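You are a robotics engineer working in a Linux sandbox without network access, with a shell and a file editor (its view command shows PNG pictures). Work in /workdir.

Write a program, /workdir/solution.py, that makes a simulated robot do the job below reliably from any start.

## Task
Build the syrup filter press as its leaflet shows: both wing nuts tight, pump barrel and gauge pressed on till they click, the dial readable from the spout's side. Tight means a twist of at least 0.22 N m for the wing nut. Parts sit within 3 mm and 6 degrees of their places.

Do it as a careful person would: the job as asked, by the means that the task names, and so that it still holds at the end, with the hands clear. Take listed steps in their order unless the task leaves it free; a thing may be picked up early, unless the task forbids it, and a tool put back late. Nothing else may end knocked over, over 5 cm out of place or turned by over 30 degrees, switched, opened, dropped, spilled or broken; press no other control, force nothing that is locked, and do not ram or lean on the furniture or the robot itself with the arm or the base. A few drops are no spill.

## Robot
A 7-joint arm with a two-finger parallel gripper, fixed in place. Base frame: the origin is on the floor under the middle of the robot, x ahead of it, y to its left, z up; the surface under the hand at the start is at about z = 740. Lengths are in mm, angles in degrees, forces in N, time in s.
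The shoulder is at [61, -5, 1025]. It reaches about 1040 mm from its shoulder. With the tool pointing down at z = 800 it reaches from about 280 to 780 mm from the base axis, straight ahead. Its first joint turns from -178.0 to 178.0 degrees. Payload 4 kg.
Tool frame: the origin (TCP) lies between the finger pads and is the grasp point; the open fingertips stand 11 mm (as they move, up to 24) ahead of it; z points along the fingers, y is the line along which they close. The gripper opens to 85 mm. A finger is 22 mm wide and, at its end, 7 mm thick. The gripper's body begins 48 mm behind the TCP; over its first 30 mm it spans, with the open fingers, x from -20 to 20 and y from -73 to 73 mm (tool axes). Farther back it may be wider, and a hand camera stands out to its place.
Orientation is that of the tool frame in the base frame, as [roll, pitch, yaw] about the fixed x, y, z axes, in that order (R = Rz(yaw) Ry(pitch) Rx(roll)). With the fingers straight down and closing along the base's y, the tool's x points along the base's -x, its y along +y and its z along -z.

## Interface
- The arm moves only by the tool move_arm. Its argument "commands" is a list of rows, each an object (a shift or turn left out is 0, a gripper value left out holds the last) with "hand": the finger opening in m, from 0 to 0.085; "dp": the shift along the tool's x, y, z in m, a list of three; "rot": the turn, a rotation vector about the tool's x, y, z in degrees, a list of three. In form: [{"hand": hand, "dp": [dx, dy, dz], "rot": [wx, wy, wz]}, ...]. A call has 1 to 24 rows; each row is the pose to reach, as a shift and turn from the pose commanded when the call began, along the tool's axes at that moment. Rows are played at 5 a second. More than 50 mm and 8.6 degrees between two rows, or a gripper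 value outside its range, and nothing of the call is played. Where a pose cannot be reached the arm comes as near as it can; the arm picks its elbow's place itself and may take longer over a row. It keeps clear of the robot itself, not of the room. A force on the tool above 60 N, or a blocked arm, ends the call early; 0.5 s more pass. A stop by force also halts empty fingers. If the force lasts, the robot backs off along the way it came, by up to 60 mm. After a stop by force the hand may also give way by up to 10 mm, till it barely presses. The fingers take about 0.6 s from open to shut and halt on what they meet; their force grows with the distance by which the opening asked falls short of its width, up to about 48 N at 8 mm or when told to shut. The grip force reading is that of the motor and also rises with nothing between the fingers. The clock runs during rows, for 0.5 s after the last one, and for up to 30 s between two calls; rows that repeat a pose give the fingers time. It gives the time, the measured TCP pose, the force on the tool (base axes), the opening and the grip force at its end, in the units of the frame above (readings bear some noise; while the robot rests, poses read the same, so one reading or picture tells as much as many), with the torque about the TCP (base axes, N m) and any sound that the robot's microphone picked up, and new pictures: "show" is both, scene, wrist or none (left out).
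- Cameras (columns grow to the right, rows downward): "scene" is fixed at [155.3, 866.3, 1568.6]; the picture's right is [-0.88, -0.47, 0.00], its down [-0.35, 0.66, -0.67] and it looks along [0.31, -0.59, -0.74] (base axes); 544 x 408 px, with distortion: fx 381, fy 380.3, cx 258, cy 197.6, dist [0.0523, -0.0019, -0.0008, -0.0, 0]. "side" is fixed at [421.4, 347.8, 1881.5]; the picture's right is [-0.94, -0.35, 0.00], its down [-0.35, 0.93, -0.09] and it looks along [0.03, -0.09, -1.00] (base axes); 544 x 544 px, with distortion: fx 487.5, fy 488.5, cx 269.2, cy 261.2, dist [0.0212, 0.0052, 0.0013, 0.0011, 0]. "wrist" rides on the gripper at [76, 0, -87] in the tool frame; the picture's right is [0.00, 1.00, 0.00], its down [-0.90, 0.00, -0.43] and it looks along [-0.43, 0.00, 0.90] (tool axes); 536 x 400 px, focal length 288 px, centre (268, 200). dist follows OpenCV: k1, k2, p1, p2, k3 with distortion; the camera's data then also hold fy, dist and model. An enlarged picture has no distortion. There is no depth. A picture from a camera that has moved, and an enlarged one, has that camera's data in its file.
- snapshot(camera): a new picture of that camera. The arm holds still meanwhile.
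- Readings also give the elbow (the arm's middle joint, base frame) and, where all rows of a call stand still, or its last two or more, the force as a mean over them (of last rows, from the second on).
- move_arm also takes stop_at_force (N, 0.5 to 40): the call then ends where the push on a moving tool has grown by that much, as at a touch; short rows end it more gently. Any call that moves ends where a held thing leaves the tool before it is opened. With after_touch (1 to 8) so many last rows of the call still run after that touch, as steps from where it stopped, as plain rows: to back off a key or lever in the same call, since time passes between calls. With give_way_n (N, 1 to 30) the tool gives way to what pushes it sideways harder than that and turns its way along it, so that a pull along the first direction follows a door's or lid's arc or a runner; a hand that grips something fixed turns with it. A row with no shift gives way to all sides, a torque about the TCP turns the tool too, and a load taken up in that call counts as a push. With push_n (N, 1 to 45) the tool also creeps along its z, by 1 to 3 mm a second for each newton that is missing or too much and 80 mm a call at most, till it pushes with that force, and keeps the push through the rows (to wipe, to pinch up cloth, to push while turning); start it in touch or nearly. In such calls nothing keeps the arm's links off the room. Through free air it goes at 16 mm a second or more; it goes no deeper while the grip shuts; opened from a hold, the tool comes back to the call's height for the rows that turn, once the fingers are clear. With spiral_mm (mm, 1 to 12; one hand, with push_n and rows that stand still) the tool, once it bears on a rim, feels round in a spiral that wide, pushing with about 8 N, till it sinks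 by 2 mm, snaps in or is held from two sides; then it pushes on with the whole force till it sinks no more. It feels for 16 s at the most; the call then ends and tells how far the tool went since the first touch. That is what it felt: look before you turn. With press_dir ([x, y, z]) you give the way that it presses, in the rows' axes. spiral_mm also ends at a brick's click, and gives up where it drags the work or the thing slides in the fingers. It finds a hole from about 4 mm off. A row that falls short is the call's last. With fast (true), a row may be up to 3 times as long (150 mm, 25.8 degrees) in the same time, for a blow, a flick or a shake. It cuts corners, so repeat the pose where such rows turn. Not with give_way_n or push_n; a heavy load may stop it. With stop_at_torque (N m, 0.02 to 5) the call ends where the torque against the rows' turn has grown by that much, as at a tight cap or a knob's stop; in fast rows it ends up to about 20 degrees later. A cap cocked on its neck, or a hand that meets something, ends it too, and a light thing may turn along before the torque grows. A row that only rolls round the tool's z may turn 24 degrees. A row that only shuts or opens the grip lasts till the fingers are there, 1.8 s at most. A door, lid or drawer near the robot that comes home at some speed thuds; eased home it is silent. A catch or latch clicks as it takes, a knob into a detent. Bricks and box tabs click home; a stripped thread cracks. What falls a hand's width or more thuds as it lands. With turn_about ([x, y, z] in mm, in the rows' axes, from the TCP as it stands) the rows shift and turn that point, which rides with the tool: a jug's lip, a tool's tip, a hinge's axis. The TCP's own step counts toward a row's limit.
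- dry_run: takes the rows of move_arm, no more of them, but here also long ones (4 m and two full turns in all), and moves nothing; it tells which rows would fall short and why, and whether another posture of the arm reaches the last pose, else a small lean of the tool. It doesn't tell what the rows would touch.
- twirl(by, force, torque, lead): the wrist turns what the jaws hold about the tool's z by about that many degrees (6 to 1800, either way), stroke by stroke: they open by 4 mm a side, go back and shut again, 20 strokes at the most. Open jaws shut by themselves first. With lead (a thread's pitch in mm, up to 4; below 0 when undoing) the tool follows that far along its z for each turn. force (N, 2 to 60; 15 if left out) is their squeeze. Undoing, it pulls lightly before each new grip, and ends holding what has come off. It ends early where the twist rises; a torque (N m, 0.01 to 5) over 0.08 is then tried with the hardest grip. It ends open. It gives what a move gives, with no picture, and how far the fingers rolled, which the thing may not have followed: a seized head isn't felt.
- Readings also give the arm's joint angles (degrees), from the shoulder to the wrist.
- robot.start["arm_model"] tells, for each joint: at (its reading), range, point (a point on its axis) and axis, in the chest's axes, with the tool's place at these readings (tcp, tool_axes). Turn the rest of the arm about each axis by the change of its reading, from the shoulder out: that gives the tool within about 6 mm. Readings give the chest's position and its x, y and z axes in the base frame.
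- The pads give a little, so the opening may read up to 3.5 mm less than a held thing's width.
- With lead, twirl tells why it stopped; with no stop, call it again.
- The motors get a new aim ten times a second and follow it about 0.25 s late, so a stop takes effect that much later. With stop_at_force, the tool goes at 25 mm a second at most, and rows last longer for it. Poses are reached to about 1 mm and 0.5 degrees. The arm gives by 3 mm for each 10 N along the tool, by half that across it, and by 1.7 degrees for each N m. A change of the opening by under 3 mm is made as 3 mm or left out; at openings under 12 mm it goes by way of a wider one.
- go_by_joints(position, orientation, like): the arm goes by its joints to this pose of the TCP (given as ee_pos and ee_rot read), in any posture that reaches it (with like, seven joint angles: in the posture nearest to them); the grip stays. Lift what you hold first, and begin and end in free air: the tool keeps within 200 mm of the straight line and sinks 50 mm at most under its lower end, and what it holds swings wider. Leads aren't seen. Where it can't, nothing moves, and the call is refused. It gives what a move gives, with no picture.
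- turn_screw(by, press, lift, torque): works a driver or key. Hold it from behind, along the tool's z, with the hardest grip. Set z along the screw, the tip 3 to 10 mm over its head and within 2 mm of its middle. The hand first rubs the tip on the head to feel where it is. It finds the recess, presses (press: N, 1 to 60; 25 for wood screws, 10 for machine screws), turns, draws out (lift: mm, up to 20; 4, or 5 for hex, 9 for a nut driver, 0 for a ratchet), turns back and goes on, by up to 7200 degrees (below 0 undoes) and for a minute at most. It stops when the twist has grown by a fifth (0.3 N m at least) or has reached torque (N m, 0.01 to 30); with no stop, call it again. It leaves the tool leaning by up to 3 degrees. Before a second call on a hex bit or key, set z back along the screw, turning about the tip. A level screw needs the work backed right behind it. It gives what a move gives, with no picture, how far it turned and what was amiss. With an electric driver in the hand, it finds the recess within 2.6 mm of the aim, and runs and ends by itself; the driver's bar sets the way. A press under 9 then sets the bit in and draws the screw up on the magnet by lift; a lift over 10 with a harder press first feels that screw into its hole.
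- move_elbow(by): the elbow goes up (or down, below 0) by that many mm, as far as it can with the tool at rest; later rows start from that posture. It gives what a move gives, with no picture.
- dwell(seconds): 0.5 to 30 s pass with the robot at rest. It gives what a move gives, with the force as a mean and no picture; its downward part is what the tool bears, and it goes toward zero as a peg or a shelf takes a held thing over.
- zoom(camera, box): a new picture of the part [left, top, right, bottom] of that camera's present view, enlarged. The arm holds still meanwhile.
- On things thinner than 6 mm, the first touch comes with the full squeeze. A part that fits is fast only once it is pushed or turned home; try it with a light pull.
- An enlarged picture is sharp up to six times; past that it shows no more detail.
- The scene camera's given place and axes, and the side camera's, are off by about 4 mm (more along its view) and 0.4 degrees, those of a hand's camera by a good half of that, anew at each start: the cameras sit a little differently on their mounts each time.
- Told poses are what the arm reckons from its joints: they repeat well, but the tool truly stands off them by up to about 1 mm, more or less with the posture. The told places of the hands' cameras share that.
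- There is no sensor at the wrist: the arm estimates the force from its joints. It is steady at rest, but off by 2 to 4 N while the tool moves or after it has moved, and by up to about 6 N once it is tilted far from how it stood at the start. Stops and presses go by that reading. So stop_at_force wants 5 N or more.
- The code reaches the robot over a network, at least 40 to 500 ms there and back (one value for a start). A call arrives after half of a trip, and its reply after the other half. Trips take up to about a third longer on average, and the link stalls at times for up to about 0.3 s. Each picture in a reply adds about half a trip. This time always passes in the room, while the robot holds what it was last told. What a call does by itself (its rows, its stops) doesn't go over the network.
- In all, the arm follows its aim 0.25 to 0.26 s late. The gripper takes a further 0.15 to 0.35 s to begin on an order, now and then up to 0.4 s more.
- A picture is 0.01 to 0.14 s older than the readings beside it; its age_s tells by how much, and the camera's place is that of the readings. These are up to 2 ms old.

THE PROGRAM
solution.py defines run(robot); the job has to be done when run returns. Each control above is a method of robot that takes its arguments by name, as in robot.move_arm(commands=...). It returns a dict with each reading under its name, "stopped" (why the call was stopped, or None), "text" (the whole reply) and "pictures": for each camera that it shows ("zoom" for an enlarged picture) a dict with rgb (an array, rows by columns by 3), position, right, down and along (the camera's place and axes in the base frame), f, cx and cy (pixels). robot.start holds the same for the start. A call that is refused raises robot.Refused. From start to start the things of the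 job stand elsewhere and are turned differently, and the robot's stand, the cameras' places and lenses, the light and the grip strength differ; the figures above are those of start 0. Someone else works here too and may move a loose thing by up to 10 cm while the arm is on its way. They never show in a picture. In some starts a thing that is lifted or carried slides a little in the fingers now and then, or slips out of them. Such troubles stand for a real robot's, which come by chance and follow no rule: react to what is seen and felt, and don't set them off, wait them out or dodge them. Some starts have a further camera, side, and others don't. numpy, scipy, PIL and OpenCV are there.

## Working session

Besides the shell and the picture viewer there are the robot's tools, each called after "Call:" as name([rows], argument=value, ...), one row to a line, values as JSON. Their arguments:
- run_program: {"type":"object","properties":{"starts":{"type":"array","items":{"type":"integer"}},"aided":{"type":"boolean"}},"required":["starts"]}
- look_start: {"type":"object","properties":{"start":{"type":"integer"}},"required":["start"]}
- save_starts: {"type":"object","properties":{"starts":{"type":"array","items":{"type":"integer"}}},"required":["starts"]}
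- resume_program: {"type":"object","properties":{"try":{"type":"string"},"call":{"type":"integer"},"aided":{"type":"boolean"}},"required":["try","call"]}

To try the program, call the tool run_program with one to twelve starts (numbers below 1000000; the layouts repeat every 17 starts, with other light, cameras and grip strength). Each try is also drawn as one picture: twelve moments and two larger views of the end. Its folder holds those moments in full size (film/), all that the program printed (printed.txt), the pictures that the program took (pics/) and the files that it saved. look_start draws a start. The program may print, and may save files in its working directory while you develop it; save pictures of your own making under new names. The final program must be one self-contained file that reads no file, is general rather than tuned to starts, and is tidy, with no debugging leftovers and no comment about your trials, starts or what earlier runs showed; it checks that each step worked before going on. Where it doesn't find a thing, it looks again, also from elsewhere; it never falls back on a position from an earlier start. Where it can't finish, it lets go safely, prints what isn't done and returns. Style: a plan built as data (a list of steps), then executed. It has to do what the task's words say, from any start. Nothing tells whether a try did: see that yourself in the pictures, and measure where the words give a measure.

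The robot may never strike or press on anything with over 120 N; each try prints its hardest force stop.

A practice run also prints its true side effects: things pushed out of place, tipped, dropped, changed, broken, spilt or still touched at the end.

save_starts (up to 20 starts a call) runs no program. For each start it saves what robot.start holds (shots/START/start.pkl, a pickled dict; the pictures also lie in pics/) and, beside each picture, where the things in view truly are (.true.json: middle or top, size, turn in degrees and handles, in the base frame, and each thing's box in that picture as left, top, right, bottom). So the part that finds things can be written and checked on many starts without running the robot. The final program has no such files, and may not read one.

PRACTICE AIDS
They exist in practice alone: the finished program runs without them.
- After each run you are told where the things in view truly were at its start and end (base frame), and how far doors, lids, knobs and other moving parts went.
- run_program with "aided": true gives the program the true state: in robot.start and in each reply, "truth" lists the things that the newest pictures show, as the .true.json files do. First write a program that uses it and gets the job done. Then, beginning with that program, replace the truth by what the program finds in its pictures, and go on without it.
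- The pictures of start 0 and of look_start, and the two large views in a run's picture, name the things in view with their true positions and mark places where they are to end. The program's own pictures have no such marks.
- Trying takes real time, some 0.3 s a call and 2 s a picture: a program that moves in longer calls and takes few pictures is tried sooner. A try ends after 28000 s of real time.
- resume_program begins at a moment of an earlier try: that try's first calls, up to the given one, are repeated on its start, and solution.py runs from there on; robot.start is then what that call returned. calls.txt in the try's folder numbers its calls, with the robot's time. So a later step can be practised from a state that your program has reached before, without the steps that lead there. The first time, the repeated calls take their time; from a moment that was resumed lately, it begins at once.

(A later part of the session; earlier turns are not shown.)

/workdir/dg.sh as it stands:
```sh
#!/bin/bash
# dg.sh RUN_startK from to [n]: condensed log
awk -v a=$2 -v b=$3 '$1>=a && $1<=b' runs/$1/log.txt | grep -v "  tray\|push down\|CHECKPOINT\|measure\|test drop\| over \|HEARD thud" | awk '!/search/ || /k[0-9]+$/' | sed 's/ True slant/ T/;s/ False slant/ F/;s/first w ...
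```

```bash
cd /workdir; ./dg.sh 023_start74 1616 3400 | cut -c1-220 | head -150
```

```text
 1616 ===== plunger
 1625 search plunger 0.50 [647.5 -143.0 741.1] 0.07 k160 k161
 1630 grip plunger 30 T 0.05 [0.0 0.0 99.6]
 1638 at grip None [0.0 -0.5 -0.5] [-0.8 -0.2 0.4] room 76.50
 1640 gripped 29.60 47.20 [-1.4 -0.2 2.2]
 1641 held plunger 0.38 [-0.5 -0.0 0.2] [-0.3 -0.0 0.1] k164
 1651 held plunger 0.21 [-34.3 -0.7 -13.0] [0.4 -25.9 0.1] k167
 1660 slide TOUCH [-0.2 -2.2 18.8] [0.5 -3.8 2.3]
 1677 spiral  [1.2 -1.0 18.2] [-3.7 -1.8 6.8]
 1679 slide TOUCH [1.7 1.9 16.8] [-0.1 -0.4 0.0]
 1696 spiral  [2.0 3.8 16.4] [-3.6 -1.8 6.9]
 1698 slide TOUCH [1.5 1.9 13.3] [-0.9 -1.1 -0.9]
 1715 spiral  [-2.4 1.6 9.8] [0.1 -3.1 8.2]
 1717 slide TOUCH [1.2 5.4 1.5] [-0.2 -0.8 1.4]
 1726 search plunger 0.15 [481.8 100.8 862.0] 13.63 k168 k169
 1740 search plunger 0.14 [474.0 62.2 877.0] 43.32 k170 k171
 1756 search plunger 0.03 [501.8 242.0 759.2] 70.00 k172 k173
 1792 stock s174 ['plunger']
 1812 search plunger 0.22 [467.3 57.5 882.5] 46.84 k175 k176
 1829 search plunger 0.17 [505.9 30.4 868.1] 65.90 k177 k178
 1843 search plunger 0.07 [474.7 59.7 963.4] 175.89 k179 k180
 1882 stock s181 []
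 1906 search plunger 0.09 [475.0 62.3 877.6] 44.64 k182 k183
 1921 search plunger 0.21 [480.8 64.1 879.3] 40.54 k184 k185
 1938 search plunger 0.21 [461.7 31.2 914.6] 107.94 k186 k187
 1968 stock s188 ['plunger']
 1990 search plunger 0.08 [441.5 50.4 852.6] 177.41 k189 k190
 2005 search plunger 0.16 [482.7 122.4 861.9] 1.15 k191 k192
 2022 search plunger 0.11 [499.2 28.7 873.2] 66.96 k193 k194
 2022 TROUBLE the plunger was not found
 2035 search plunger 0.10 [502.5 28.3 871.9] 66.55 k195 k196
 2051 search plunger 0.10 [470.1 24.3 917.8] 108.24 k197 k198
 2070 search plunger 0.09 [448.2 57.6 850.5] 175.92 k199 k200
 2102 stock s201 ['plunger']
 2121 search plunger 0.11 [479.7 124.3 859.5] 3.36 k202 k203
 2137 search plunger 0.13 [502.9 28.7 870.7] 66.92 k204 k205
 2153 search plunger 0.10 [484.1 123.3 862.9] 0.64 k206 k207
 2193 stock s208 []
 2217 search plunger 0.04 [451.2 60.0 870.8] 48.03 k209 k210
 2232 search plunger 0.19 [483.3 118.7 862.5] 3.17 k211 k212
 2248 search plunger 0.21 [462.7 31.0 914.8] 108.22 k213 k214
 2277 stock s215 ['plunger']
 2298 search plunger 0.03 [439.4 96.2 758.2] 69.88 k216 k217
 2312 search plunger 0.07 [465.8 28.8 904.5] 108.33 k218 k219
 2326 search plunger 0.07 [469.0 26.8 914.2] 108.62 k220 k221
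 2326 TROUBLE the plunger was not found
 2341 search plunger 0.00 [542.1 66.6 759.2] 45.00 k222 k223
 2356 search plunger 0.00 [549.2 74.8 756.5] 41.72 k224 k225
 2373 search plunger 0.04 [420.2 54.2 793.6] 109.74 k226 k227
 2406 stock s228 ['plunger']
 2425 search plunger 0.15 [479.9 119.4 861.8] 3.85 k229 k230
 2441 search plunger 0.13 [503.5 29.1 867.1] 65.01 k231 k232
 2457 search plunger 0.11 [482.8 124.1 861.2] 1.35 k233 k234
 2496 stock s235 []
 2520 search plunger 0.09 [485.2 121.3 859.2] 1.21 k236 k237
 2536 search plunger 0.21 [486.9 116.9 861.6] 3.88 k238 k239
 2554 search plunger 0.04 [437.6 26.1 853.9] 177.65 k240 k241
 2583 stock s242 ['plunger']
 2601 search plunger 0.13 [480.9 113.7 863.6] 6.81 k243 k244
 2616 search plunger 0.27 [483.7 108.2 861.5] 9.81 k245 k246
```

```bash
cd /workdir; cat src/g_plan.py
```

```text
# ---------------------------------------------------------------- what stands on the table

PLATES = ("pad", "frame", "waffle", "head")
TRAYS = {"pad tray": ("pad",), "plate tray": ("frame", "waffle", "head")}
STOCK = ("stand", *["pad"] * 4, "leaflet", "head", "waffle", "frame", "frame", "plunger", "barrel", "gauge",
         "nut", "nut", *TRAYS)
MISSING, LOOSE, HELD, BUILT = "missing", "loose", "held", "built"


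@dataclass(eq=False)
class Thing:
    kind: str
    frame: np.ndarray = None  # where it was last known to be
    state: str = MISSING
    failed: list = field(default_factory=list)  # pinches that did not get hold of it
    visited: list = field(default_factory=list)  # places from and toward which it has been pushed
    mirages: list = field(default_factory=list)  # places where a close look did not show it
    leads: list = field(default_factory=list)  # poses that it may well have, besides its last one
    origins: list = field(default_factory=list)  # poses from which it has been taken

    @property
    def shape(self):
        return SHAPES[self.kind]

    @property
    def middle(self):
        return carry(self.frame, self.shape.middle)

    @property
    def corners(self):
        return carry(self.frame, self.shape.corners)

    @property
    def tilt(self):
        return angle(self.frame[:3, 2], UP)

    @property
    def is_part(self):
        return self.kind in ATTITUDES

    def trust(self, frame):
        """Less than 1 for a pose near which the thing has been looked for in vain."""
        return 0.6 ** sum(length((carry(frame, self.shape.middle) - place)[:2]) < 30 for place in self.mirages)


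class Relief:
    """The height of whatever stands on each square millimetre of the table."""

    def __init__(self, things):
        self.fine = np.full(MAP_SIZE, TABLE, np.float32)
        for thing in things:
            for solid in thing.shape.solids:
                spots = cells(carry(thing.frame, solid.corners))
                patch = tuple(slice(low, high + 1) for low, high in zip(spots.min(0), spots.max(0)))
                places = np.dstack(np.mgrid[patch]) + MAP_CORNER
                self.fine[patch] = np.maximum(self.fine[patch], solid.tops(thing.frame, places))
        self.coarse = cv2.dilate(self.fine, np.ones((13, 13)))

    def height(self, points, coarse=False):
        spots = cells(points)
        return (self.coarse if coarse else self.fine)[spots[..., 0], spots[..., 1]]

    def gap(self, frames, points, coarse=False):
        """For each frame, the least height of its points above the relief."""
        frames = np.reshape(frames, (-1, 4, 4)).astype(np.float32)
        points = points.astype(np.float32) @ frames[:, :3, :3].transpose(0, 2, 1) + frames[:, None, :3, 3]
        return (points[..., 2] - self.height(points, coarse)).min(1)

    def crowding(self, tools, pinch):
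        """For each tool pose, a cost for how little room the hand has there; infinite if it has none."""
        room = self.gap(tools, hand(pinch.width + pinch.stroke).skin(12), coarse=True)
        cost = np.where(room > 4, np.maximum(0, 20 - room) / 10, np.inf)
        for margin, penalty in ((0.5, np.inf), (2.0, 3.0), (4.0, 1.0)):
            left = np.flatnonzero(np.isfinite(cost))
            if len(left):
                cost[left[self.gap(tools[left], fingers(pinch.width, pinch.stroke, margin).skin(3)) < 0.3]] += penalty
        return cost


class Scene:
    """What is known of the things on the table, kept up to date from pictures."""

    def __init__(self):
        self.things = [Thing(kind) for kind in STOCK]
        self.stand = self.things[0]

    def all(self, kinds=STOCK, states=(LOOSE, BUILT)):
        return [thing for thing in self.things if thing.kind in kinds and thing.state in states]

    def relief(self, *without):
        """A missing thing still counts where it was last seen."""
        return Relief([thing for thing in self.all(states=(LOOSE, BUILT, MISSING))
                       if thing.frame is not None and thing not in without])

    def screen(self, pictures, *subjects):
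        """Notes in the pictures which other things may hide the subjects."""
        others = [(thing.shape, thing.frame, 0.8) for thing in self.all()
                  if thing not in subjects and thing.kind not in TRAYS]
        for picture in pictures:
            picture.screens = picture.hand + others

    def riders(self, thing):
        return self.all(states=(BUILT,)) if thing is self.stand else []

    def note(self, thing, frame):
        if not thing.is_part:
            frame = levelled(shift(z=TABLE - frame[2, 3]) @ frame)
        for rider in self.riders(thing):
            rider.frame = frame @ inverse(thing.frame) @ rider.frame
        thing.frame, thing.state = frame, BUILT if thing.state == BUILT else LOOSE

    def whole(self, thing, pictures):
        """The shape of the thing with all that is built onto it; the pictures are made ready to look for that."""
        members = [thing, *self.riders(thing)]
        self.screen(pictures, *members)
        if len(members) == 1:
            return thing.shape
        return joined([(member.shape, levelled(inverse(thing.frame) @ member.frame)) for member in members])

    def search(self, thing, pictures, least, reach=np.inf):
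        """Looks for the thing within reach of its last place; returns whether it was found with that much merit."""
        search = Search(thing.kind, self.whole(thing, pictures), pictures, self.relief(thing))
        leaflet = Relief(self.all(("leaflet",)))

        def allowed(place):
            near = thing.frame is None or length((place - thing.middle)[:2]) < reach
            with_stand = self.stand.state == MISSING or length((place - self.stand.middle)[:2]) < 750
            return near and with_stand and 200 < length(place[:2]) < 1100 and leaflet.height(place, True) < TABLE + 20

        if thing.kind not in TRAYS:
            guesses = search.guesses(allowed)
        else:
            guesses = search.likeliest(tray_guesses(self.all(TRAYS[thing.kind], (LOOSE,))), 6 * (thing.frame is None))
        if thing.frame is not None:
            falls = np.arange(0, max(1, thing.corners[:, 2].min() - TABLE), 12)
            guesses += [shift(z=-fall) @ thing.frame for fall in falls]
        frame, merit, _ = max(map(search.sharpened, guesses + thing.leads), default=(None, 0.0, 0.0),
                              key=lambda found: (found[1] > least, found[1] * found[2] ** 0.5 * thing.trust(found[0])))
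        log("search", thing.kind, merit, *(() if frame is None else (frame[:3, 3], angle(frame[:3, 2], UP))))
        if merit > least:
            self.note(thing, frame)
        return merit > least

    def neighbours(self, thing, gap):
        """The loose things that come within that gap of the thing, the nearest first."""
        others = [other for other in self.all(states=(LOOSE,)) if other is not thing]
        points = carry(thing.frame, thing.shape.skin(12))
        gaps = [KDTree(carry(other.frame, other.shape.skin(12))).query(points)[0].min() for other in others]
        return [others[number] for number in np.argsort(gaps) if gaps[number] < gap]

    def measure_around(self, thing, pictures):
        """Measures anew whatever stands close enough to the thing to be in the fingers' way."""
        for other in self.neighbours(thing, 45):
            self.screen(pictures, other)
            if other.kind in TRAYS:
                frame, edges = fit(other.shape, other.frame, pictures, [2, 2, 0.3, 0.1, 0.1, 0.7])
                pushed, more = fit(other.shape, other.frame, pictures, [12, 12, 0.3, 0.1, 0.1, 3], reach=30)
                frame, edges = (pushed, more) if more > 1.3 * edges else (frame, edges)
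                log("  tray", edges, (frame - other.frame)[:3, 3])
                if edges > 0.25:
                    self.note(other, frame)
            elif other.is_part and share_shown(other.shape, other.frame, pictures) > 0.6:
                self.search(other, pictures, 0.3, reach=30)

    def take_stock(self, pictures, reach=np.inf):
        """Checks by their colours that the things in view are still there, then looks for the missing ones.

        From round to round, less merit is demanded of them.
        """
        for thing in self.all((*ATTITUDES, "stand"), (LOOSE,)):
            in_view = share_shown(self.whole(thing, pictures), thing.frame, pictures) > 0.8
            self.screen(pictures, thing)
            if in_view and agreement(thing.shape, thing.frame, pictures)[0] < 0.6:
                log("  gone", thing.kind, agreement(thing.shape, thing.frame, pictures)[0], thing.middle)
                thing.state = MISSING
        for least in (0.42, 0.25):
            for thing in self.all(states=(MISSING,)):
                self.search(thing, pictures, least if thing.is_part else least / 2, reach)

    def measure(self, thing, pictures, doubt, turns=(0,)):
        """Fits the thing near where it is thought to be, trying these turns about its axis."""
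        self.screen(pictures, thing)
        frame, merit = refit(thing, [thing.frame @ spin(z=turn) for turn in turns], pictures, doubt,
                             level_axes(thing.frame))
        log("measure", thing.kind, merit, (frame - thing.frame)[:3, 3], turn_of(frame @ inverse(thing.frame)))
        keep(pictures[-1], thing.shape, frame)
        if merit < 0.13:
            thing.state = MISSING
            raise Trouble(f"the {thing.kind} is not where it was")
        self.note(thing, frame)

    def ground(self, thing):
        """A map of what is surely table: the area between the other things."""
        corners = np.vstack([other.corners for other in self.all() if other is not thing])
        return cv2.fillConvexPoly(np.zeros(MAP_SIZE, np.uint8), cv2.convexHull(cells(corners)[:, ::-1].copy()), 1)

    def free_spots(self, thing):
        """A few level places with room around them."""
        heights, ground = self.relief(thing).fine, self.ground(thing)
        uneven = cv2.dilate(heights, np.ones((3, 3))) - heights > 1
        room = cv2.distanceTransform(ground * (heights < TABLE + 8) * ~uneven, cv2.DIST_L2, 5)
        places = np.dstack(np.mgrid[:MAP_SIZE[0], :MAP_SIZE[1]]) + MAP_CORNER
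        merit = np.minimum(room, 90) - np.maximum(0, np.abs(length(places) - 570) - 60) / 3
        merit -= length(places - thing.middle[:2]) / 20
        merit[room < min(thing.shape.radius + 12, 50)] = -np.inf
        spots = []
        while len(spots) < 4 and np.isfinite(merit.max()):
            spot = np.unravel_index(merit.argmax(), MAP_SIZE)
            spots.append(np.r_[places[spot], heights[spot]])
            merit[length(places - places[spot]) < 70] = -np.inf
        return spots

    def resting(self, thing, attitudes):
        """Poses in which the thing has one of these attitudes: at the free spots, or for a plate on a tray's rails."""
        frames, spots = [], self.free_spots(thing)
        for attitude in attitudes:
            x, y, _ = carry(attitude, thing.shape.middle)
            centred = shift(-x, -y, -carry(attitude, thing.shape.corners)[:, 2].min()) @ attitude
            frames += [pose(spot) @ spin(z=yaw) @ centred for spot in spots for yaw in range(0, 360, 30)]
        if thing.kind in PLATES and attitudes[0] is UPRIGHT:
            frames += [tray.frame @ shift(x, -38, 18) @ spin(z=turn)
                       for tray in self.all(TRAYS) for x in range(-120, 121, 40) for turn in (90, -90)]
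        frames = np.reshape(frames, (-1, 4, 4))
        return frames[self.relief(thing).gap(frames, thing.shape.skin(4), coarse=True) > -1]


def refit(thing, guesses, pictures, doubt, axes, reach=6.0):
    """The best fit of the thing near one of the guesses, and its merit."""
    frame, edges = max((fit(thing.shape, guess, pictures, doubt, axes, reach) for guess in guesses),
                       key=lambda result: result[1])
    if thing.kind == "gauge":
        frame = dial_up(frame, pictures[-1])
    return frame, edges * agreement(thing.shape, frame, pictures)[0] ** 2


# ---------------------------------------------------------------- choosing a grip

LIFT = 35.0


@dataclass
class Pinch:
    """A way to take a thing: a point between the fingers, their closing line, and how far the tips pass the point."""
    point: np.ndarray
    across: np.ndarray
    width: float
    depths: tuple
    cost: float = 0.0
    firm: bool = True  # whether it holds the thing well enough to turn it over or to build it in
    stroke: float = 12.0
    leans: tuple = (0, -10, 10, -20, 20, -30, 30, -35, 40, 45, 50, 55, 60, 65)

    def resembles(self, other, within):
        return (self.width == other.width and length(self.point - other.point) < within
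                and abs(self.across @ other.across) > 0.93)


def pinches(thing):
    """The ways to take a thing as it stands or lies, in the base frame."""
    frame, lying = thing.frame, 30 < thing.tilt < 150
    x, y, axis = frame[:3, :3].T
    level = unit(np.cross(axis, UP))
    lengthwise = np.cross(UP, level)

    def at(*point):
        return carry(frame, point)

    if thing.kind in PLATES:
        depths = (9.5, 7.0, 4.5, 3.0, 2.0, 1.0) if thing.kind == "pad" else (12.0, 9.0, 5.0, 2.0)
        ways = [Pinch(at(along, 0, THICKNESS[thing.kind] / 2), y, PLATE_WIDTH, depths, abs(along) / 12, leans=Pinch.leans[:9])
                for along in (0, -15, 15, -30, 30, -50, 50)]
        bars = [Pinch(at(along, side * 24.5, 6), y, 9, (5.0, 2.0), 6, leans=Pinch.leans[:7])
                for side in (-1, 1) for along in (0, -22, 22)]
        return ways + bars if thing.kind == "frame" else ways
    if thing.kind == "nut" and not lying:
        return [Pinch(at(0, 0, 17), x, 38, (11.0, 7.0, 4.0), stroke=10)]
    if thing.kind == "nut":
        droop = 19 * abs(x[2]) * UP  # the fingers have to reach the lower wing
        return [*(Pinch(at(0, 0, z) - droop, level, 38, (7.0, 5.0, 3.5, 2.5, 1.8, 1.2, 0.6), abs(z - 16) / 3, stroke=8,
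                        leans=(0, -10, 10, -20, 20)) for z in (16, 13, 19)),
                Pinch(at(0, 0, 11.5), lengthwise, 23, (6.0, 3.0), 1, False, 8),
                Pinch(at(0, 0, 5.5) + 6 * UP, lengthwise, 11, (2.0, 1.0, 0.0, -1.0), 4, False, 8),
                *(Pinch(at(side * 13, 0, 24), level, 11, (5.0,), 3, False, 6) for side in (-1, 1))]
    width, heights = {"gauge": (36, (21,)), "barrel": (33, (60, 45)), "plunger": (30, (90,))}[thing.kind]
    if not lying:
        return [Pinch(at(0, 0, z), np.cos(turn) * x + np.sin(turn) * y, width, (14.0, 9.0, 5.0), rank)
                for rank, z in enumerate(heights) for turn in np.radians(np.arange(0, 180, 15))]
    ways = [Pinch(at(0, 0, z), level, width, (12.0, 9.0, 5.0), rank) for rank, z in enumerate(heights)]
    ways += [Pinch(at(0, 0, z), level, width, (3.0, 1.5), 2, False, 8) for z in heights]
    ways += [Pinch(at(0, 0, z), unit(level + slope * UP), width, (9.0, 5.0), 2 + rank)
             for rank, z in enumerate(heights) for slope in (-0.2, 0.2)]
    if thing.kind == "plunger":
        return [*ways, Pinch(at(0, 0, 56), level, 24, (7.0, 4.0), 2), Pinch(at(0, 0, 40), level, 8, (6.0,), 1, False)]
    span = thing.shape.corners[:, 2].max()
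    return [*ways, Pinch(thing.middle, lengthwise, span, (4.0, -4.0), 3, False, min(8, 85 - span))]


def slant_cost(slant):
    return np.abs(slant) / 15 + (slant / 40) ** 2


def grips(pinch):
    """Tool poses for a pinch, and what each costs."""
    down = -unit(UP - pinch.across * pinch.across[2])
    tools, costs = [], []
    for y in (pinch.across, -pinch.across):
        square = pose(pinch.point, np.transpose([np.cross(y, down), y, down]))
        for lean in pinch.leans:
            for depth in pinch.depths:
                tools.append(square @ spin(y=lean) @ shift(z=depth - fingertip(pinch.width)))
                costs.append(pinch.cost + 4 * (1 - (depth + 2) / (pinch.depths[0] + 2)) + slant_cost(lean))
    return np.array(tools), np.array(costs)


def strain(chain, tools, joints=None):
    """Joint angles for each tool pose, and a cost for being near the arm's limits and far from the given joints."""
    solved, margin = chain.solve(tools)
    margin = np.minimum(margin, solved[:, 3] - 10)
    cost = np.where(margin > 1.5, np.maximum(0, 25 - margin) / 8 + 2 * np.maximum(0, 9 - margin), np.inf)
    return solved, cost if joints is None else cost + np.abs(solved - joints).max(1) / 150


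def cheapest_end(chain, relief, pinch, ends, joints, costs, seating, least=np.inf):
    """The number of the best tool pose in which to let go, and its total cost; None if none costs under least.

    joints and costs tell for each of these ends where the arm comes from and what getting there has cost.
    For seating a part, the hand has to be nearly upright.
    """
    rise, steepest = (9.0, 32.0) if seating else (0.5, 72.0)
    slants = np.degrees(np.arccos(np.clip(-ends[:, 2, 2], -1, 1)))
    totals, best = np.where(slants < steepest, costs + slant_cost(slants), np.inf), None
    joints = np.broadcast_to(joints, (len(ends), 7))
    for batch in np.split(np.argsort(totals), np.arange(100, len(ends), 100)):
        batch = batch[totals[batch] < least]
        if len(batch):
            totals[batch] += relief.crowding(shift(z=rise) @ ends[batch], pinch)
            batch = batch[totals[batch] < least]
        if len(batch):
            totals[batch] += strain(chain, ends[batch], joints[batch])[1]
            if totals[batch].min() < least:
                best, least = batch[totals[batch].argmin()], totals[batch].min()
    return best, least


def choose_grip(arm, relief, thing, goals, seating=False, firm=True):
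    """The best pinch for taking the thing to one of the goals, with the tool's pose in the thing's frame; or None."""
    best, least = None, np.inf
    for pinch in pinches(thing):
        has_failed = any(pinch.resembles(other, thing.shape.radius / 4) for other in thing.failed)
        if pinch.cost > least or firm and not pinch.firm or abs(pinch.across[2]) > 0.8 or has_failed:
            continue
        tools, costs = grips(pinch)
        costs += relief.crowding(tools, pinch)
        tools, costs = tools[costs < least], costs[costs < least]
        if len(tools) and len(goals):
            joints, extra = strain(arm.chain, tools, arm.joints)
            costs += extra + strain(arm.chain, shift(z=LIFT) @ tools)[1]
            holds = inverse(thing.frame) @ tools
            grip, goal = np.mgrid[:len(tools), :len(goals)].reshape(2, -1)
            end, least = cheapest_end(arm.chain, relief, pinch, goals[goal] @ holds[grip], joints[grip], costs[grip],
                                      seating, least)
            if end is not None:
                best = pinch, holds[grip[end]]
    return best


# ---------------------------------------------------------------- choosing a push

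def settled(relief, thing, frame):
    """Roughly the pose in which the thing comes to rest from this one: it sinks, and a plate also tips toward level."""
    shape, axis = thing.shape, frame[:3, 2] * np.sign(frame[2, 2] + 0.02)
    tip = unit(np.cross(axis, UP)) * angle(axis, UP) * (thing.kind in PLATES)
    pivot = pose(carry(frame, shape.middle))
    frames = [pivot @ spin(*share * tip) @ inverse(pivot) @ frame for share in np.linspace(0, 1, 7)]
    core = shape.middle + (shape.skin(4) - shape.middle) * (1 - 4 / np.ptp(shape.corners, axis=0))  # 2 mm inside
    gaps = relief.gap(frames, core)
    return shift(z=2 - gaps.max()) @ frames[gaps.argmax()]


def pushes(arm, scene, thing):
    """Straight pushes as (way, distance): first those that lead to where it can be gripped, then any others."""
    relief, found = scene.relief(thing), []
    beyond = cv2.distanceTransform(1 - scene.ground(thing), cv2.DIST_L2, 5)
    for turn in range(0, 360, 30):
        way = (level_axes(thing.frame) @ spin(z=turn))[:3, 0]
        frame, distance, grippable = settled(relief, thing, thing.frame), 0, []
        while distance < 120 and len(grippable) < 2:
            moved = Thing(thing.kind, settled(relief, thing, pose(5 * way) @ frame))
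            rises = moved.middle[2] > carry(frame, thing.shape.middle)[2] + 2.5
            if rises or beyond[tuple(cells(moved.middle))] > beyond[tuple(cells(thing.middle))] + 10:
                break
            frame, distance = moved.frame, distance + 5
            if distance % 15 == 0 and choose_grip(arm, relief, moved, frame[None], firm=False):
                grippable.append(distance)
        if distance >= 10:
            distance = grippable[-1] if grippable else min(distance, 60)
            cost = distance / 30 - len(grippable) if grippable else 8 - distance / 20
            repeats = sum(length((thing.middle + distance * way - place)[:2]) < 15 for place in thing.visited)
            found.append((cost + 1.5 * (turn % 90 > 0) + 6 * repeats, way, distance))
    return [push[1:] for push in sorted(found, key=lambda push: push[0])]


def push_path(chain, relief, thing, way, distance):
    """Two tool poses between which the shut fingers, as low as they can go, push the thing that far; or None."""
    own, tips, body = Relief([thing]), fingers(0, 0, 1.5).skin(3), hand(0).skin(12)
    alongs = np.arange(-thing.shape.radius - 40, distance, 3)
    aside = np.cross(UP, way)
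    half = np.ptp(thing.corners @ aside) / 2
    options = [(share, yaw, lean) for share in (0, -0.3, 0.3, -0.6, 0.6) for yaw in range(0, 360, 45)
               for lean in (0, -15, 15, -30, 30)]
    for share, yaw, lean in sorted(options, key=lambda o: 5 * abs(o[0]) + (o[1] % 90 > 0) + abs(o[2]) / 15):
        tool = downward(thing.middle + share * half * aside, heading(way) + yaw, lean) @ shift(z=-fingertip(0))
        line = np.array([pose(along * way) @ tool for along in alongs])
        # How far each pose has to be raised to pass over the other things, and over the thing itself.
        floor = np.maximum(1 - relief.gap(line, tips), 5 - relief.gap(line, body, coarse=True))
        over = -own.gap(line, tips)
        for first in np.flatnonzero(over[2:] - floor[2:] > 2.5):
            last = min(first + 2 + distance // 3, len(line) - 1)
            lift = max(floor[first:last + 1].max(), over[first + 2:first + 5].max() - 14)
            if over[first] < lift < over[first + 2] - 2.5:
                path = shift(z=lift) @ line[[first, last]]
                if own.gap(path[0], body)[0] > 0 and np.isfinite(strain(chain, path)[1]).all():
                    return path
    return None
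```

```bash
cd /workdir; cat src/h_hand.py src/i_build.py
```

```text
# ---------------------------------------------------------------- handling parts

# The arcs from which the table is surveyed, as (radius, bearings), and the two views taken at each bearing.
SURVEYS = [(525, range(-48, 97, 24)), (440, range(-60, 109, 24)), (610, range(-54, 103, 22))]
SURVEY_VIEWS = [(120, 0, 416, 221), (135, 185, 401, 383.5)]


def above(tool, height):
    """The tool pose drawn back from a grip, upward and square to the closing line."""
    return pose(height * unit(UP - tool[:3, 1] * tool[2, 1])) @ tool


class Handler:
    """Looks at, takes, carries and sets down the things on the table."""

    def __init__(self, robot):
        self.arm, self.scene = Arm(robot), Scene()
        self.held = self.pinch = self.in_hand = None

    # moving

    def go(self, *poses, **options):
        stopped = self.arm.move(*poses, **options)
        if stopped:
            raise Trouble(f"the arm was stopped: {stopped}")

    def rise(self):
        """Draws the hand straight up into free air; returns why it stopped early, if it did."""
        height = np.clip(TABLE + 170 - carry(self.arm.tool, self.body())[:, 2].min(), 20, 170)
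        return self.arm.move(shift(z=height) @ self.arm.tool, stride=5, stop_at_force=20)

    def body(self):
        """Points all over the hand and its load, in the tool frame."""
        width = round(max(self.arm.width, self.arm.opening))
        load = [carry(self.in_hand, self.held.shape.skin(8))] if self.held else []
        return np.vstack([hand(width).skin(12), fingers(width).skin(8), *load])

    def raised(self, tool, level):
        """The pose lifted till the hand is above the level, drawn in where it would be out of reach; and its joints."""
        tool = shift(z=max(0, level - carry(tool, self.body())[:, 2].min())) @ tool
        inward = unit((self.arm.chain.foot - tool[:3, 3]) * [1, 1, 0])
        options = np.array([pose(step * inward) @ tool for step in (0, 20, 40, 70, 110)])
        joints, cost = strain(self.arm.chain, options)
        best = np.argmin(cost + np.arange(len(options)))
        return (options[best], joints[best]) if np.isfinite(cost[best]) else (None, None)

    def travel(self, goal):
        """Takes the hand and its load to the goal, over everything in between."""
        arm, relief, body = self.arm, self.scene.relief(), self.body()
        distance, turn = apart(arm.tool, goal)
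        shares = np.linspace(0, 1, 25)
        straight = np.array([between(arm.tool, goal, share) for share in shares])
        joints, margin = arm.chain.solve(straight)
        smooth = margin[1:].min() > 2 and np.abs(np.diff([arm.joints, *joints], axis=0)).max() < 60
        clearance = np.minimum(3 + 0.4 * distance * np.minimum(shares, 1 - shares), 20)
        if distance < 400 and turn < 35 and smooth and np.all(relief.gap(straight, body, coarse=True) > clearance):
            return self.go(goal)
        for level in TABLE + np.array([150, 190, 230, 280, 330]):
            (lifted, first), (_, last) = self.raised(arm.tool, level), self.raised(goal, level)
            if first is None:
                lifted, first = arm.tool, arm.joints
            if last is not None and relief.gap(arm.chain.forward(np.linspace(first, last, 60))[0], body, True).min() > 10:
                self.go(lifted, rest=0)
                arm.swing(last)
                return self.go(goal)
        raise Trouble("there is no free way for the arm")

    def easiest(self, tools, costs, sides):
        """Of the tool poses, the one that is easiest to reach when shifted by these sides; returns it so shifted."""
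        arm, relief, body = self.arm, self.scene.relief(), self.body()
        for side in sides:
            shifted = np.array(tools) @ shift(y=side)
            costs = costs + strain(arm.chain, shifted, arm.joints)[1] / len(sides)
            costs[relief.gap(shifted, body, coarse=True) < 8] = np.inf
        if np.isinf(costs.min()):
            raise Trouble("the arm cannot get there")
        return sorted((tools[costs.argmin()] @ shift(y=side) for side in sides), key=lambda tool: apart(tool, arm.tool)[0])

    # looking

    def load(self):
        """The held thing as a screen in pictures."""
        return [(self.held.shape, self.arm.tool @ self.in_hand, 1.5)] if self.held else []

    def snap(self, thing, margin=6.0):
        corners = thing.corners
        return self.arm.snap(corners + margin * unit(corners - thing.middle), self.load())

    def survey(self, radius, bearings):
        """Sweeps the table from high up and takes stock; returns the pictures."""
        arm, pictures = self.arm, []
        if heading(arm.tool[:3, 3]) > np.mean(bearings):
            bearings = bearings[::-1]
        for bearing in bearings:
            self.travel(pose(arm.chain.foot) @ spin(z=bearing) @ downward((radius, 0, TABLE + 430), 0, 20))
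            pictures += [arm.zoom(box, self.load()) for box in SURVEY_VIEWS]
        if arm.hue is None:
            arm.hue = table_hue(pictures)
            for picture in pictures:
                picture.balance(arm.hue)
        self.scene.take_stock(pictures)
        keep_all(pictures, self.scene)
        return pictures

    def inspect(self, thing, elsewhere):
        """Looks for the thing at its last place from two points close by; returns a picture if it is there.

        With a load in the hand, the two points lie far enough apart to see past that.
        """
        scene, arm = self.scene, self.arm
        distance = 100 + thing.shape.radius / 2 + (80 if thing.state == MISSING or self.held else 0)
        spread = 190 if self.held else 40
        yaws, leans, extras = np.reshape(np.meshgrid(np.arange(0, 360, 30), (0, 20, -20), (0, 60)), (3, -1))
        views = [downward(thing.middle, yaw, lean) @ shift(z=-distance - extra) for yaw, lean, extra in zip(yaws, leans, extras)]
        alike = np.array([apart(view, arm.tool)[1] < 80 for view in views])
        if not self.held:
            arm.opening = 85
        wides, close_ups = [], []
        for view in self.easiest(views, slant_cost(leans) + extras / 20 + 4 * elsewhere * alike, (-spread, spread)):
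            self.travel(view)
            wides.append(arm.zoom([0, 0, *arm.view.size], self.load()))
            if not close_ups or thing.state == MISSING:
                scene.take_stock(wides, reach=250)
            close_ups.append(self.snap(thing, 12))
        found = scene.search(thing, close_ups, 0.25, reach=40 + thing.shape.radius)
        keep(close_ups[0], thing.shape, thing.frame)
        keep(close_ups[1], thing.shape, thing.frame)
        if not found:
            thing.state = MISSING
            thing.mirages.append(thing.middle)
        elif length(thing.middle - carry(views[0], (0, 0, distance))) < 50 or not thing.is_part:
            scene.measure_around(thing, wides)
            return close_ups[-1]
        return None

    def locate(self, thing):
        """Finds the thing, wherever it is by now; returns a picture of it from close by."""
        for arc in (*SURVEYS[::-1], None):
            for count in range(3 if thing.frame is not None else 0):
                picture = self.inspect(thing, count > 0 and thing.state == MISSING)
                if picture:
                    return picture
            if arc:
                pictures = self.survey(*arc)
                if thing.state == MISSING:  # even a faint likeness is worth a closer look
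                    self.scene.search(thing, pictures, 0.02)
        raise Trouble(f"the {thing.kind} was not found")

    def measure_held(self):
        """Measures how the held thing sits in the fingers, in which it may have slid."""
        thing, tool = self.held, self.arm.tool
        thing.frame = tool @ self.in_hand
        pictures = [self.arm.snap(thing.corners + 10 * unit(thing.corners - thing.middle))]
        self.scene.screen(pictures, thing)
        pivot = shift(z=fingertip(self.pinch.width) - 6)
        slid = [tool @ pivot @ spin(y=turn) @ inverse(pivot) @ self.in_hand for turn in (0, -12, 12, -25, 25)]
        frame, _ = refit(thing, slid, pictures, [4, 2, 4, 2, 6, 2], tool, reach=10)
        frame, merit = refit(thing, [frame], pictures, [2, 1, 2, 1, 3, 1], tool)
        log("held", thing.kind, merit, (inverse(tool) @ frame - self.in_hand)[:3, 3], turn_of(inverse(tool) @ frame @ inverse(self.in_hand)))
        keep(pictures[0], thing.shape, frame)
        if merit > 0.2:
            thing.frame, self.in_hand = frame, inverse(tool) @ frame
        return merit > 0.2

    # taking and setting down

    def attitudes(self, thing):
        """Sets of attitudes in which to set the thing down, the most useful first, and whether each needs a firm grip.

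        A nut that is let go at a slight tilt tips onto its foot.
        """
        if thing.tilt < 30:
            return [([UPRIGHT], False)]
        upright = [spin(x=-22), spin(x=22)] if thing.kind == "nut" else [UPRIGHT]
        halfway = ON_END if thing.kind in PLATES else LYING
        turned_half = [([halfway, halfway @ ABOUT], True)] if thing.tilt > 105 else []
        return [(upright, True), *turned_half, ([pose(turn=thing.frame[:3, :3])], False)]

    def plan_grip(self, thing, seats, absent=()):
        """A grip in which the thing can go to one of its seats, or else to a place where it is easier to take."""
        relief = self.scene.relief(thing, *absent)
        sunk = -relief.gap(thing.frame, thing.shape.corners)[0]
        if 0 < sunk < 3:  # it cannot lie deeper than what bears it
            thing.frame = shift(z=sunk) @ thing.frame
        grip = choose_grip(self.arm, relief, thing, seats, seating=True) if thing.tilt < 30 else None
        for attitudes, firm in self.attitudes(thing):
            grip = grip or choose_grip(self.arm, relief, thing, self.scene.resting(thing, attitudes), firm=firm)
        return grip

    def choose_goal(self, goals, seating=False):
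        """The best of these poses for the held thing, or None."""
        end, _ = cheapest_end(self.arm.chain, self.scene.relief(), self.pinch, goals @ inverse(self.in_hand),
                              self.arm.joints, 0.0, seating)
        return None if end is None else goals[end]

    def take(self, thing, picture, seats=()):
        """Grips and lifts the thing that the picture shows; returns False if there is no room for that."""
        arm, pictures = self.arm, [picture]
        for height, doubt in ((95, [3, 3, 3, 3, 3, 4]), (LIFT, [2, 2, 0.7, 1, 1, 3])):
            grip = self.plan_grip(thing, seats)
            if grip is None:
                return False
            pinch, hold = grip
            log("grip", thing.kind, pinch.width, pinch.firm, "slant", angle((thing.frame @ hold)[:3, 2], -UP), hold[:3, 3])
            arm.opening = pinch.width + pinch.stroke
            self.travel(above(thing.frame @ hold, height))
            pictures.append(self.snap(thing))
            self.scene.measure(thing, pictures, doubt)
            pictures.clear()
        tool = thing.frame @ hold
        room = self.scene.relief(thing).gap(tool, fingers(pinch.width, pinch.stroke).skin(3))[0]
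        deepest = shift(z=-room - 0.5) @ tool if room < 2.5 else tool  # near the floor, the fingers go right down to it
        self.go(above(tool, 18))
        thing.failed.append(pinch)
        if not arm.move(above(tool, 7), stride=4, stop_at_force=10):
            arm.move(deepest, stride=3, stop_at_force=8)
        log("at grip", why(), (inverse(tool) @ arm.tool)[:3, 3], arm.force, "room", room)
        if (arm.tool - tool)[2, 3] > 3:
            raise Trouble(f"the fingers met something on their way to the {thing.kind}")
        arm.grip(pinch.width - 9)
        log("gripped", arm.width, arm.reading["finger_force"], arm.force)
        if abs(arm.width - pinch.width + 1) > 4:
            arm.grip(pinch.width + pinch.stroke)
            raise Trouble(f"the fingers missed the {thing.kind}")
        thing.failed, thing.visited, thing.mirages, thing.leads = [], [], [], []
        thing.origins.append(thing.frame)
        self.held, self.pinch = thing, pinch
        self.in_hand, thing.state = inverse(arm.tool) @ thing.frame, HELD
        self.go(above(arm.tool, LIFT), stride=12)
        self.measure_held()
        return True

    def clear_beside(self, thing):
        """Takes up a loose part that keeps the fingers from the thing; returns whether there is one."""
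        others = [other for other in self.scene.neighbours(thing, 80) if other.is_part]
        for absent in (*([other] for other in others), others):
            if absent and self.plan_grip(thing, (), absent):
                for other in absent:
                    if self.plan_grip(other, ()) and self.take(other, self.locate(other)):
                        return True
        return False

    def push_clear(self, thing):
        """Pushes the thing with the shut fingers toward where there is room to take it."""
        arm, relief = self.arm, self.scene.relief(thing)
        for way, distance in pushes(arm, self.scene, thing):
            path = push_path(arm.chain, relief, thing, way, distance)
            if path is not None:
                break
        else:
            thing.failed.clear()
            raise Trouble(f"there is no room to take the {thing.kind}")
        log("push", thing.kind, way, distance, "from", path[0, :3, 3], "slant", angle(path[0, :3, 2], -UP))
        thing.visited += [thing.middle, thing.middle + distance * way]
        arm.opening = 0
        self.travel(shift(z=thing.corners[:, 2].max() + 45 - path[0, 2, 3]) @ path[0])
        self.go(shift(z=15) @ path[0], stride=10, stop_at_force=12)
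        arm.move(path[0], stride=3, stop_at_force=8)
        log("push down", why(), (arm.tool - path[0])[:3, 3], arm.force)
        if apart(arm.tool, path[0])[0] < 4:
            arm.move(path[1], stride=4, stop_at_force=12)
            log("pushed", why(), (arm.tool - path[-1])[:3, 3], arm.force)
            thing.frame = settled(relief, thing, pose(max(0, (arm.tool - path[0])[:3, 3] @ way - 6) * way) @ thing.frame)
            arm.move(pose(2 * UP - 3 * way) @ arm.tool)
        self.rise()

    def bring(self, frame, **options):
        """Moves the held thing straight to this pose; returns why the arm stopped early, if it did."""
        stopped = self.arm.move(frame @ inverse(self.in_hand), **options)
        self.held.frame = self.arm.tool @ self.in_hand
        if self.arm.width < self.arm.opening + 3:
            raise Trouble(f"the {self.held.kind} slipped out of the fingers")
        return stopped

    def let_go(self, state=LOOSE):
        self.held.frame, self.held.state = self.arm.tool @ self.in_hand, state
        self.held = None
        self.arm.grip(self.pinch.width + self.pinch.stroke)

    def is_handy(self, thing):
        """Whether a firm grip can take the thing on from its pose, to an attitude that is of use."""
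        return any(choose_grip(self.arm, self.scene.relief(), thing, self.scene.resting(thing, attitudes))
< truncated lines 285-308 >
..., 3], self.arm.force, "slant", angle(self.arm.tool[:3, 2], -UP))
        self.let_go()
        self.go(above(self.arm.tool, 12), above(self.arm.tool, 60), stride=12)

    def recover(self):
        """After a mishap: takes note of a lost load, and draws the hand up into free air."""
        arm = self.arm
        arm.call("dwell", seconds=1.5)
        if self.held and arm.width < arm.opening + 3:
            self.let_go(MISSING)
        elif not self.held and arm.opening < arm.width - 1:
            arm.grip(arm.width + 10)
        if self.rise() and self.held:
            self.let_go(MISSING)
            self.rise()


# ---------------------------------------------------------------- building

@dataclass(eq=False)
class Step:
    """A part, what it goes on, its place in that thing's frame, and what is done to it once it is on."""
    name: str
    part: str
    base: str
    place: tuple
    finish: tuple = ()


PLAN = [
    Step("first pad", "pad", "stand", (0, 0, 50)),
    Step("first frame", "frame", "stand", (0, 0, 55)),
    Step("second pad", "pad", "stand", (0, 0, 67)),
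    Step("waffle plate", "waffle", "stand", (0, 0, 72)),
    Step("third pad", "pad", "stand", (0, 0, 84)),
    Step("second frame", "frame", "stand", (0, 0, 89)),
    Step("fourth pad", "pad", "stand", (0, 0, 101)),
    Step("head plate", "head", "stand", (0, 0, 106)),
    Step("first wing nut", "nut", "stand", (ROD_X, 0, 121), ("screw_down",)),
    Step("second wing nut", "nut", "stand", (-ROD_X, 0, 121), ("screw_down", "tighten_nuts")),
    Step("gauge", "gauge", "head", (GAUGE_X, 0, 15), ("press_home",)),
    Step("pump barrel", "barrel", "head", (PUMP_X, 0, 16), ("press_home",)),
    Step("plunger", "plunger", "barrel", (0, 0, 17.5)),
]

# How each kind of part may be turned in its place, and how far above that place it may rest before it is finished.
YAWS = {"pad": (0, 180), "frame": (0, 180), "waffle": (0, 180), "head": (0,), "gauge": (0,)}
REST = {"nut": 7.0, "gauge": 2.5, "barrel": 4.0}
# The height of the guide that a base offers: the rods, the nipples, the barrel's mouth.
GUIDE_TOP = {"stand": ROD_TOP, "head": 27.3, "barrel": 80.0}
PRESS_OPENING = {"gauge": 14.0, "barrel": 23.0}
MOST_PUSH = 45  # N; beyond that, the arm's own give has to provide the force
KEY_TWIST = 0.42  # N m; well above the 0.22 that make a wing nut tight, as the reading is coarse
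TRIES, PATIENCE = 15, 2400  # how often, and for how many seconds, a step is tried
STAND_DOUBT = [3, 3, 1, 0.2, 0.2, 2]


class Builder(Handler):
    """Carries out the steps of the plan."""

    def __init__(self, robot):
        super().__init__(robot)
        self.parts, self.finished, self.clicks_before = {}, set(), 0

    def prepare(self):
        arm = self.arm
        arm.grip(85)
        self.go(shift(z=max(0, TABLE + 400 - arm.tool[2, 3])) @ arm.tool)
        if not arm.calibrate():
            self.go(arm.tool @ spin(z=30))
            arm.calibrate()
        log("mount", arm.mount[:3, 3], turn_of(arm.mount))
        for arc in SURVEYS:
            if self.scene.all(states=(MISSING,)):
                self.survey(*arc)

    def perform(self, step):
        """Does the step, from whatever state an earlier try at it has left."""
        if self.scene.stand.state == MISSING:
            self.locate(self.scene.stand)
        if step not in self.parts:
            spare = [thing for thing in self.scene.things if thing.kind == step.part and thing not in self.parts.values()]
            self.parts[step] = max(spare, key=self.urgency)
        for begun, thing in self.parts.items():
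            if thing.state != BUILT:
                self.put(begun)
            if begun not in self.finished:
                for action in begun.finish:
                    getattr(self, action)(begun)
                self.finished.add(begun)

    def urgency(self, thing):
        """Of like parts, one that leans on something goes first; a missing one goes last."""
        if thing.state == MISSING:
            return -np.inf
        return (thing.tilt if thing.kind in PLATES else -thing.tilt) - length(thing.middle - self.scene.stand.middle) / 200

    def base_of(self, step):
        return next(thing for thing in self.scene.things if thing.kind == step.base)

    def seats(self, step):
        """The poses in which the step's part may end."""
        place = carry(self.base_of(step).frame, step.place)
        yaw = heading(self.scene.stand.frame[:3, 0])
        return np.array([pose(place) @ spin(z=yaw + turn) for turn in YAWS.get(step.part, range(0, 360, 15))])

    def nearest_seat(self, step, frame):
        return min(self.seats(step), key=lambda seat: apart(seat, frame)[1])

    def sits(self, step, rest=0.0):
        """Whether the step's part was last seen in its place, or at most by rest above it."""
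        thing = self.parts[step]
        seat = self.nearest_seat(step, thing.frame)
        x, y, z = (thing.frame - seat)[:3, 3]
        turn = apart(seat, thing.frame)[1] if step.part in YAWS else thing.tilt
        log("sits", step.name, np.array([x, y, z]), turn, thing.tilt)
        return np.hypot(x, y) < 4 and -5 < z < rest + 4 and turn < (8 if step.part not in YAWS else 3.5 if rest else 6)

    # putting a part on

    def put(self, step):
        """Brings the part to its place, by way of the table if it has to be stood up first."""
        thing = self.parts[step]
        for _ in range(10):
            if not self.held:
                picture = self.locate(thing)
                if thing.kind == "gauge":
                    thing.frame = dial_up(thing.frame, picture)
                if self.sits(step, REST.get(step.part, 0)):
                    thing.frame = self.nearest_seat(step, thing.frame) if step.part in PLATES else levelled(thing.frame)
                    thing.state = BUILT
                    return
                if not (self.take(thing, picture, self.seats(step)) or self.clear_beside(thing)):
                    self.push_clear(thing)
                    continue
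            ready = self.held is thing and self.pinch.firm
            seat = self.choose_goal(self.seats(step), seating=True) if ready else None
            if seat is None:
                self.set_down()
            else:
                self.put_on(step, seat)
        raise Trouble(f"the {step.name} does not stay in its place")

    def either_side(self, tool, offsets):
        """The tool pose shifted each way by the first of the offsets that is within reach; the nearer side first."""
        sides = []
        for way in (-1, 1):
            options = np.array([tool @ shift(y=way * offset) for offset in offsets])
            sides += list(options[np.isfinite(strain(self.arm.chain, options)[1])][:1])
        return sorted(sides or [tool], key=lambda side: apart(side, self.arm.tool)[0])

    def put_on(self, step, seat):
        """Lines the held part up with its guide, slides it down and lets go."""
        scene, base, entry = self.scene, self.base_of(step), GUIDE_TOP[step.base] - step.place[2]
        hover = shift(z=entry + 24) @ seat @ inverse(self.in_hand)
        pictures, close_ups = [], []
        for side in self.either_side(hover, (135, 110, 85) if step.part in PLATES else (70, 40)):
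            self.travel(side)
            pictures.append(self.snap(scene.stand))
            close_ups += [self.snap(base)] if base is not scene.stand else []
        scene.measure(scene.stand, pictures, STAND_DOUBT)
        if close_ups:
            scene.measure(base, close_ups, [1, 1, 1, 0.3, 0.3, 1])
        seat, self.clicks_before = self.nearest_seat(step, seat), self.arm.clicks
        self.travel(shift(z=entry + 20) @ seat @ inverse(self.in_hand))
        if not self.measure_held():
            self.set_down()
            return
        for height in (12, 6, 3):
            self.bring(shift(z=entry + height) @ seat, stride=5, stop_at_force=10)
        log("over", (self.held.frame - seat)[:3, 3] - [0, 0, entry], turn_of(self.held.frame @ inverse(seat)), self.arm.force)
        self.finished.discard(step)
        self.held.leads = [seat]
        if not self.slide_down(seat, 10 if step.part in PLATES else REST.get(step.part, 0) + 2):
            scene.stand.state = MISSING
            raise Trouble(f"the {step.name} does not slide down")
        self.let_go()
        self.go(above(self.arm.tool, 12), above(self.arm.tool, 70), stride=12)

    def slide_down(self, seat, slack):
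        """Lowers the held part, feeling the way where it catches; returns whether it came within slack of the seat."""
        arm, seat = self.arm, seat.copy()
        for _ in range(4):
            self.bring(shift(z=-3) @ seat, stride=4, stop_at_force=12)
            log("slide", why(), (self.held.frame - seat)[:3, 3], arm.force)
            if (self.held.frame - seat)[2, 3] < slack:
                return True
            arm.push(12, spiral_mm=3, press_dir=list(-arm.tool[2, :3]))
            log("spiral", str(arm.reading["stopped"])[18:50], (arm.tool @ self.in_hand - seat)[:3, 3], arm.force)
            seat[:2, 3] = (arm.tool @ self.in_hand)[:2, 3]
        return False

    # finishing

    def look_again(self, step):
        """Draws the hand up and measures the stand and the step's part."""
        scene, thing = self.scene, self.parts[step]
        self.go(above(self.arm.tool, 15), stride=8)
        self.go(shift(z=thing.corners[:, 2].max() + 75 - self.arm.tool[2, 3]) @ self.arm.tool)
        scene.measure(scene.stand, [self.snap(scene.stand)], STAND_DOUBT)
        turns = range(0, 180, 15) if step.part == "nut" else (0,)
        scene.measure(thing, [self.snap(thing, 12)], [0.7, 0.7, 3, 1, 1, 8], turns)

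    def straddle(self, step, turn, opening, tips):
        """Lowers the open fingers round the nut, their line at turn to its wings, till the tips are that high on it."""
        arm, nut = self.arm, self.parts[step]
        place = [*self.seats(step)[0, :2, 3], nut.frame[2, 3] + tips + fingertip(opening)]
        tools = np.array([downward(place, heading(nut.frame[:3, 1]) + turn + half) for half in (0, 180)])
        joints, cost = strain(arm.chain, tools)
        tool = tools[np.argmin(cost + np.abs(joints[:, 6] - 80) / 50)]  # the last joint needs room to turn
        arm.opening = opening
        self.travel(above(tool, 45))
        self.go(above(tool, 25))
        arm.move(tool, stride=3, stop_at_force=8)
        log("straddle", why(), (arm.tool - tool)[:3, 3], arm.joints[6])
        if apart(arm.tool, tool)[0] > 2.5:
            raise Trouble("the fingers did not get round the wing nut")

    def screw_down(self, step):
        """Spins the nut down its rod till it bears on the head plate."""
        for _ in range(8):
            self.straddle(step, 0, 48, 10)
            stopped = self.arm.call("twirl", by=1800, force=25, torque=0.3, lead=1.25)["stopped"]
            log("twirl", stopped, self.arm.reading.get("fingers rolled"), self.arm.joints[6], self.arm.width)
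            self.arm.grip(max(self.arm.width, 48))
            self.look_again(step)
            if self.sits(step) and stopped:
                return
        raise Trouble(f"the {step.name} does not screw down")

    def tighten_nuts(self, _):
        for step in self.parts:
            if step.part == "nut" and not any(self.tighten(step) for _ in range(6)):
                raise Trouble(f"the {step.name} does not get tight")

    def tighten(self, step):
        """Turns the nut by one stroke with the fingers as a key against its wings; returns whether it is tight."""
        arm = self.arm
        self.straddle(step, 90, 21, 6)
        start, twists = arm.tool, [0.0]
        for turn in range(28, 120, 3):
            arm.move(start @ spin(z=turn))
            twists.append(arm.reading["wrist_torque"][2])
            if min(twists[-2:]) > KEY_TWIST:
                break
        log("key", turn, np.array(twists) * 10)
        arm.grip(32)
        self.look_again(step)
        return min(twists[-2:]) > KEY_TWIST and self.sits(step)

    def press_home(self, step):
        """Presses on the part's top with the fingertips, harder and harder, till it clicks."""
        arm, thing = self.arm, self.parts[step]
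        arm.opening = PRESS_OPENING[step.part]
        top = [*self.seats(step)[0, :2, 3], thing.corners[:, 2].max() + fingertip(arm.opening)]
        yaw = heading(self.scene.stand.frame[:3, 0])
        tool = shift(z=-15) @ self.easiest([shift(z=15) @ downward(top, yaw + half) for half in (0, 180)], 0.0, (0,))[0]
        self.travel(shift(z=25) @ tool)
        self.go(shift(z=8) @ tool)
        arm.move(shift(z=-5) @ tool, stride=2, stop_at_force=6)
        log("touch", why(), (arm.tool - tool)[:3, 3], arm.force)
        for force in range(10, 60, 5):
            if arm.clicks > self.clicks_before or apart(arm.tool, tool)[0] > 8:
                break
            if force <= MOST_PUSH:
                arm.push(force)
            else:
                arm.rows([shift(z=1.5)] * 4)
            log("push", force, (arm.tool - tool)[:3, 3], arm.force, arm.width)
        for _ in range(2):  # the first move does little more than take the push off
            arm.move(shift(z=20) @ tool, stride=8)
        log("up", (arm.tool - tool)[:3, 3], arm.force, arm.width)
        arm.grip(60)
        self.look_again(step)
        if not (arm.clicks > self.clicks_before and self.sits(step)):
            raise Trouble(f"the {step.name} did not click home")

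    def leave(self):
        """Puts down whatever is still held and takes the hand well away from everything."""
        self.recover()
        if self.held:
            self.set_down()
        self.travel(self.raised(self.arm.tool, TABLE + 320)[0])


def attempt(builder, action, *arguments):
    """Tries the action till it works; returns what went wrong last if it never does."""
    problem, deadline = None, builder.arm.reading["clock"] + PATIENCE
    for _ in range(TRIES):
        try:
            if problem:
                builder.recover()
            action(*arguments)
            return None
        except Exception as trouble:  # whatever went wrong, the arm must not be left in the middle of a move
            problem = trouble
            log("TROUBLE", trouble if isinstance(trouble, Trouble) else __import__("traceback").format_exc())
        if builder.arm.reading["clock"] > deadline:
            break
    return problem


def run(robot):
    builder = Builder(robot)
    dev_start(builder)
    problem, left = attempt(builder, builder.prepare), list(PLAN)
    while left and not problem:
        log("=====", left[0].name)
        problem = attempt(builder, builder.perform, left[0])
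        if not problem:
            left.pop(0)
            checkpoint(builder, len(PLAN) - len(left))
    attempt(builder, builder.leave)
    if problem:
        print(f"Stopped, as {problem}. Not done: {', '.join(step.name for step in left)}.")
    else:
        print("The filter press is built.")
```

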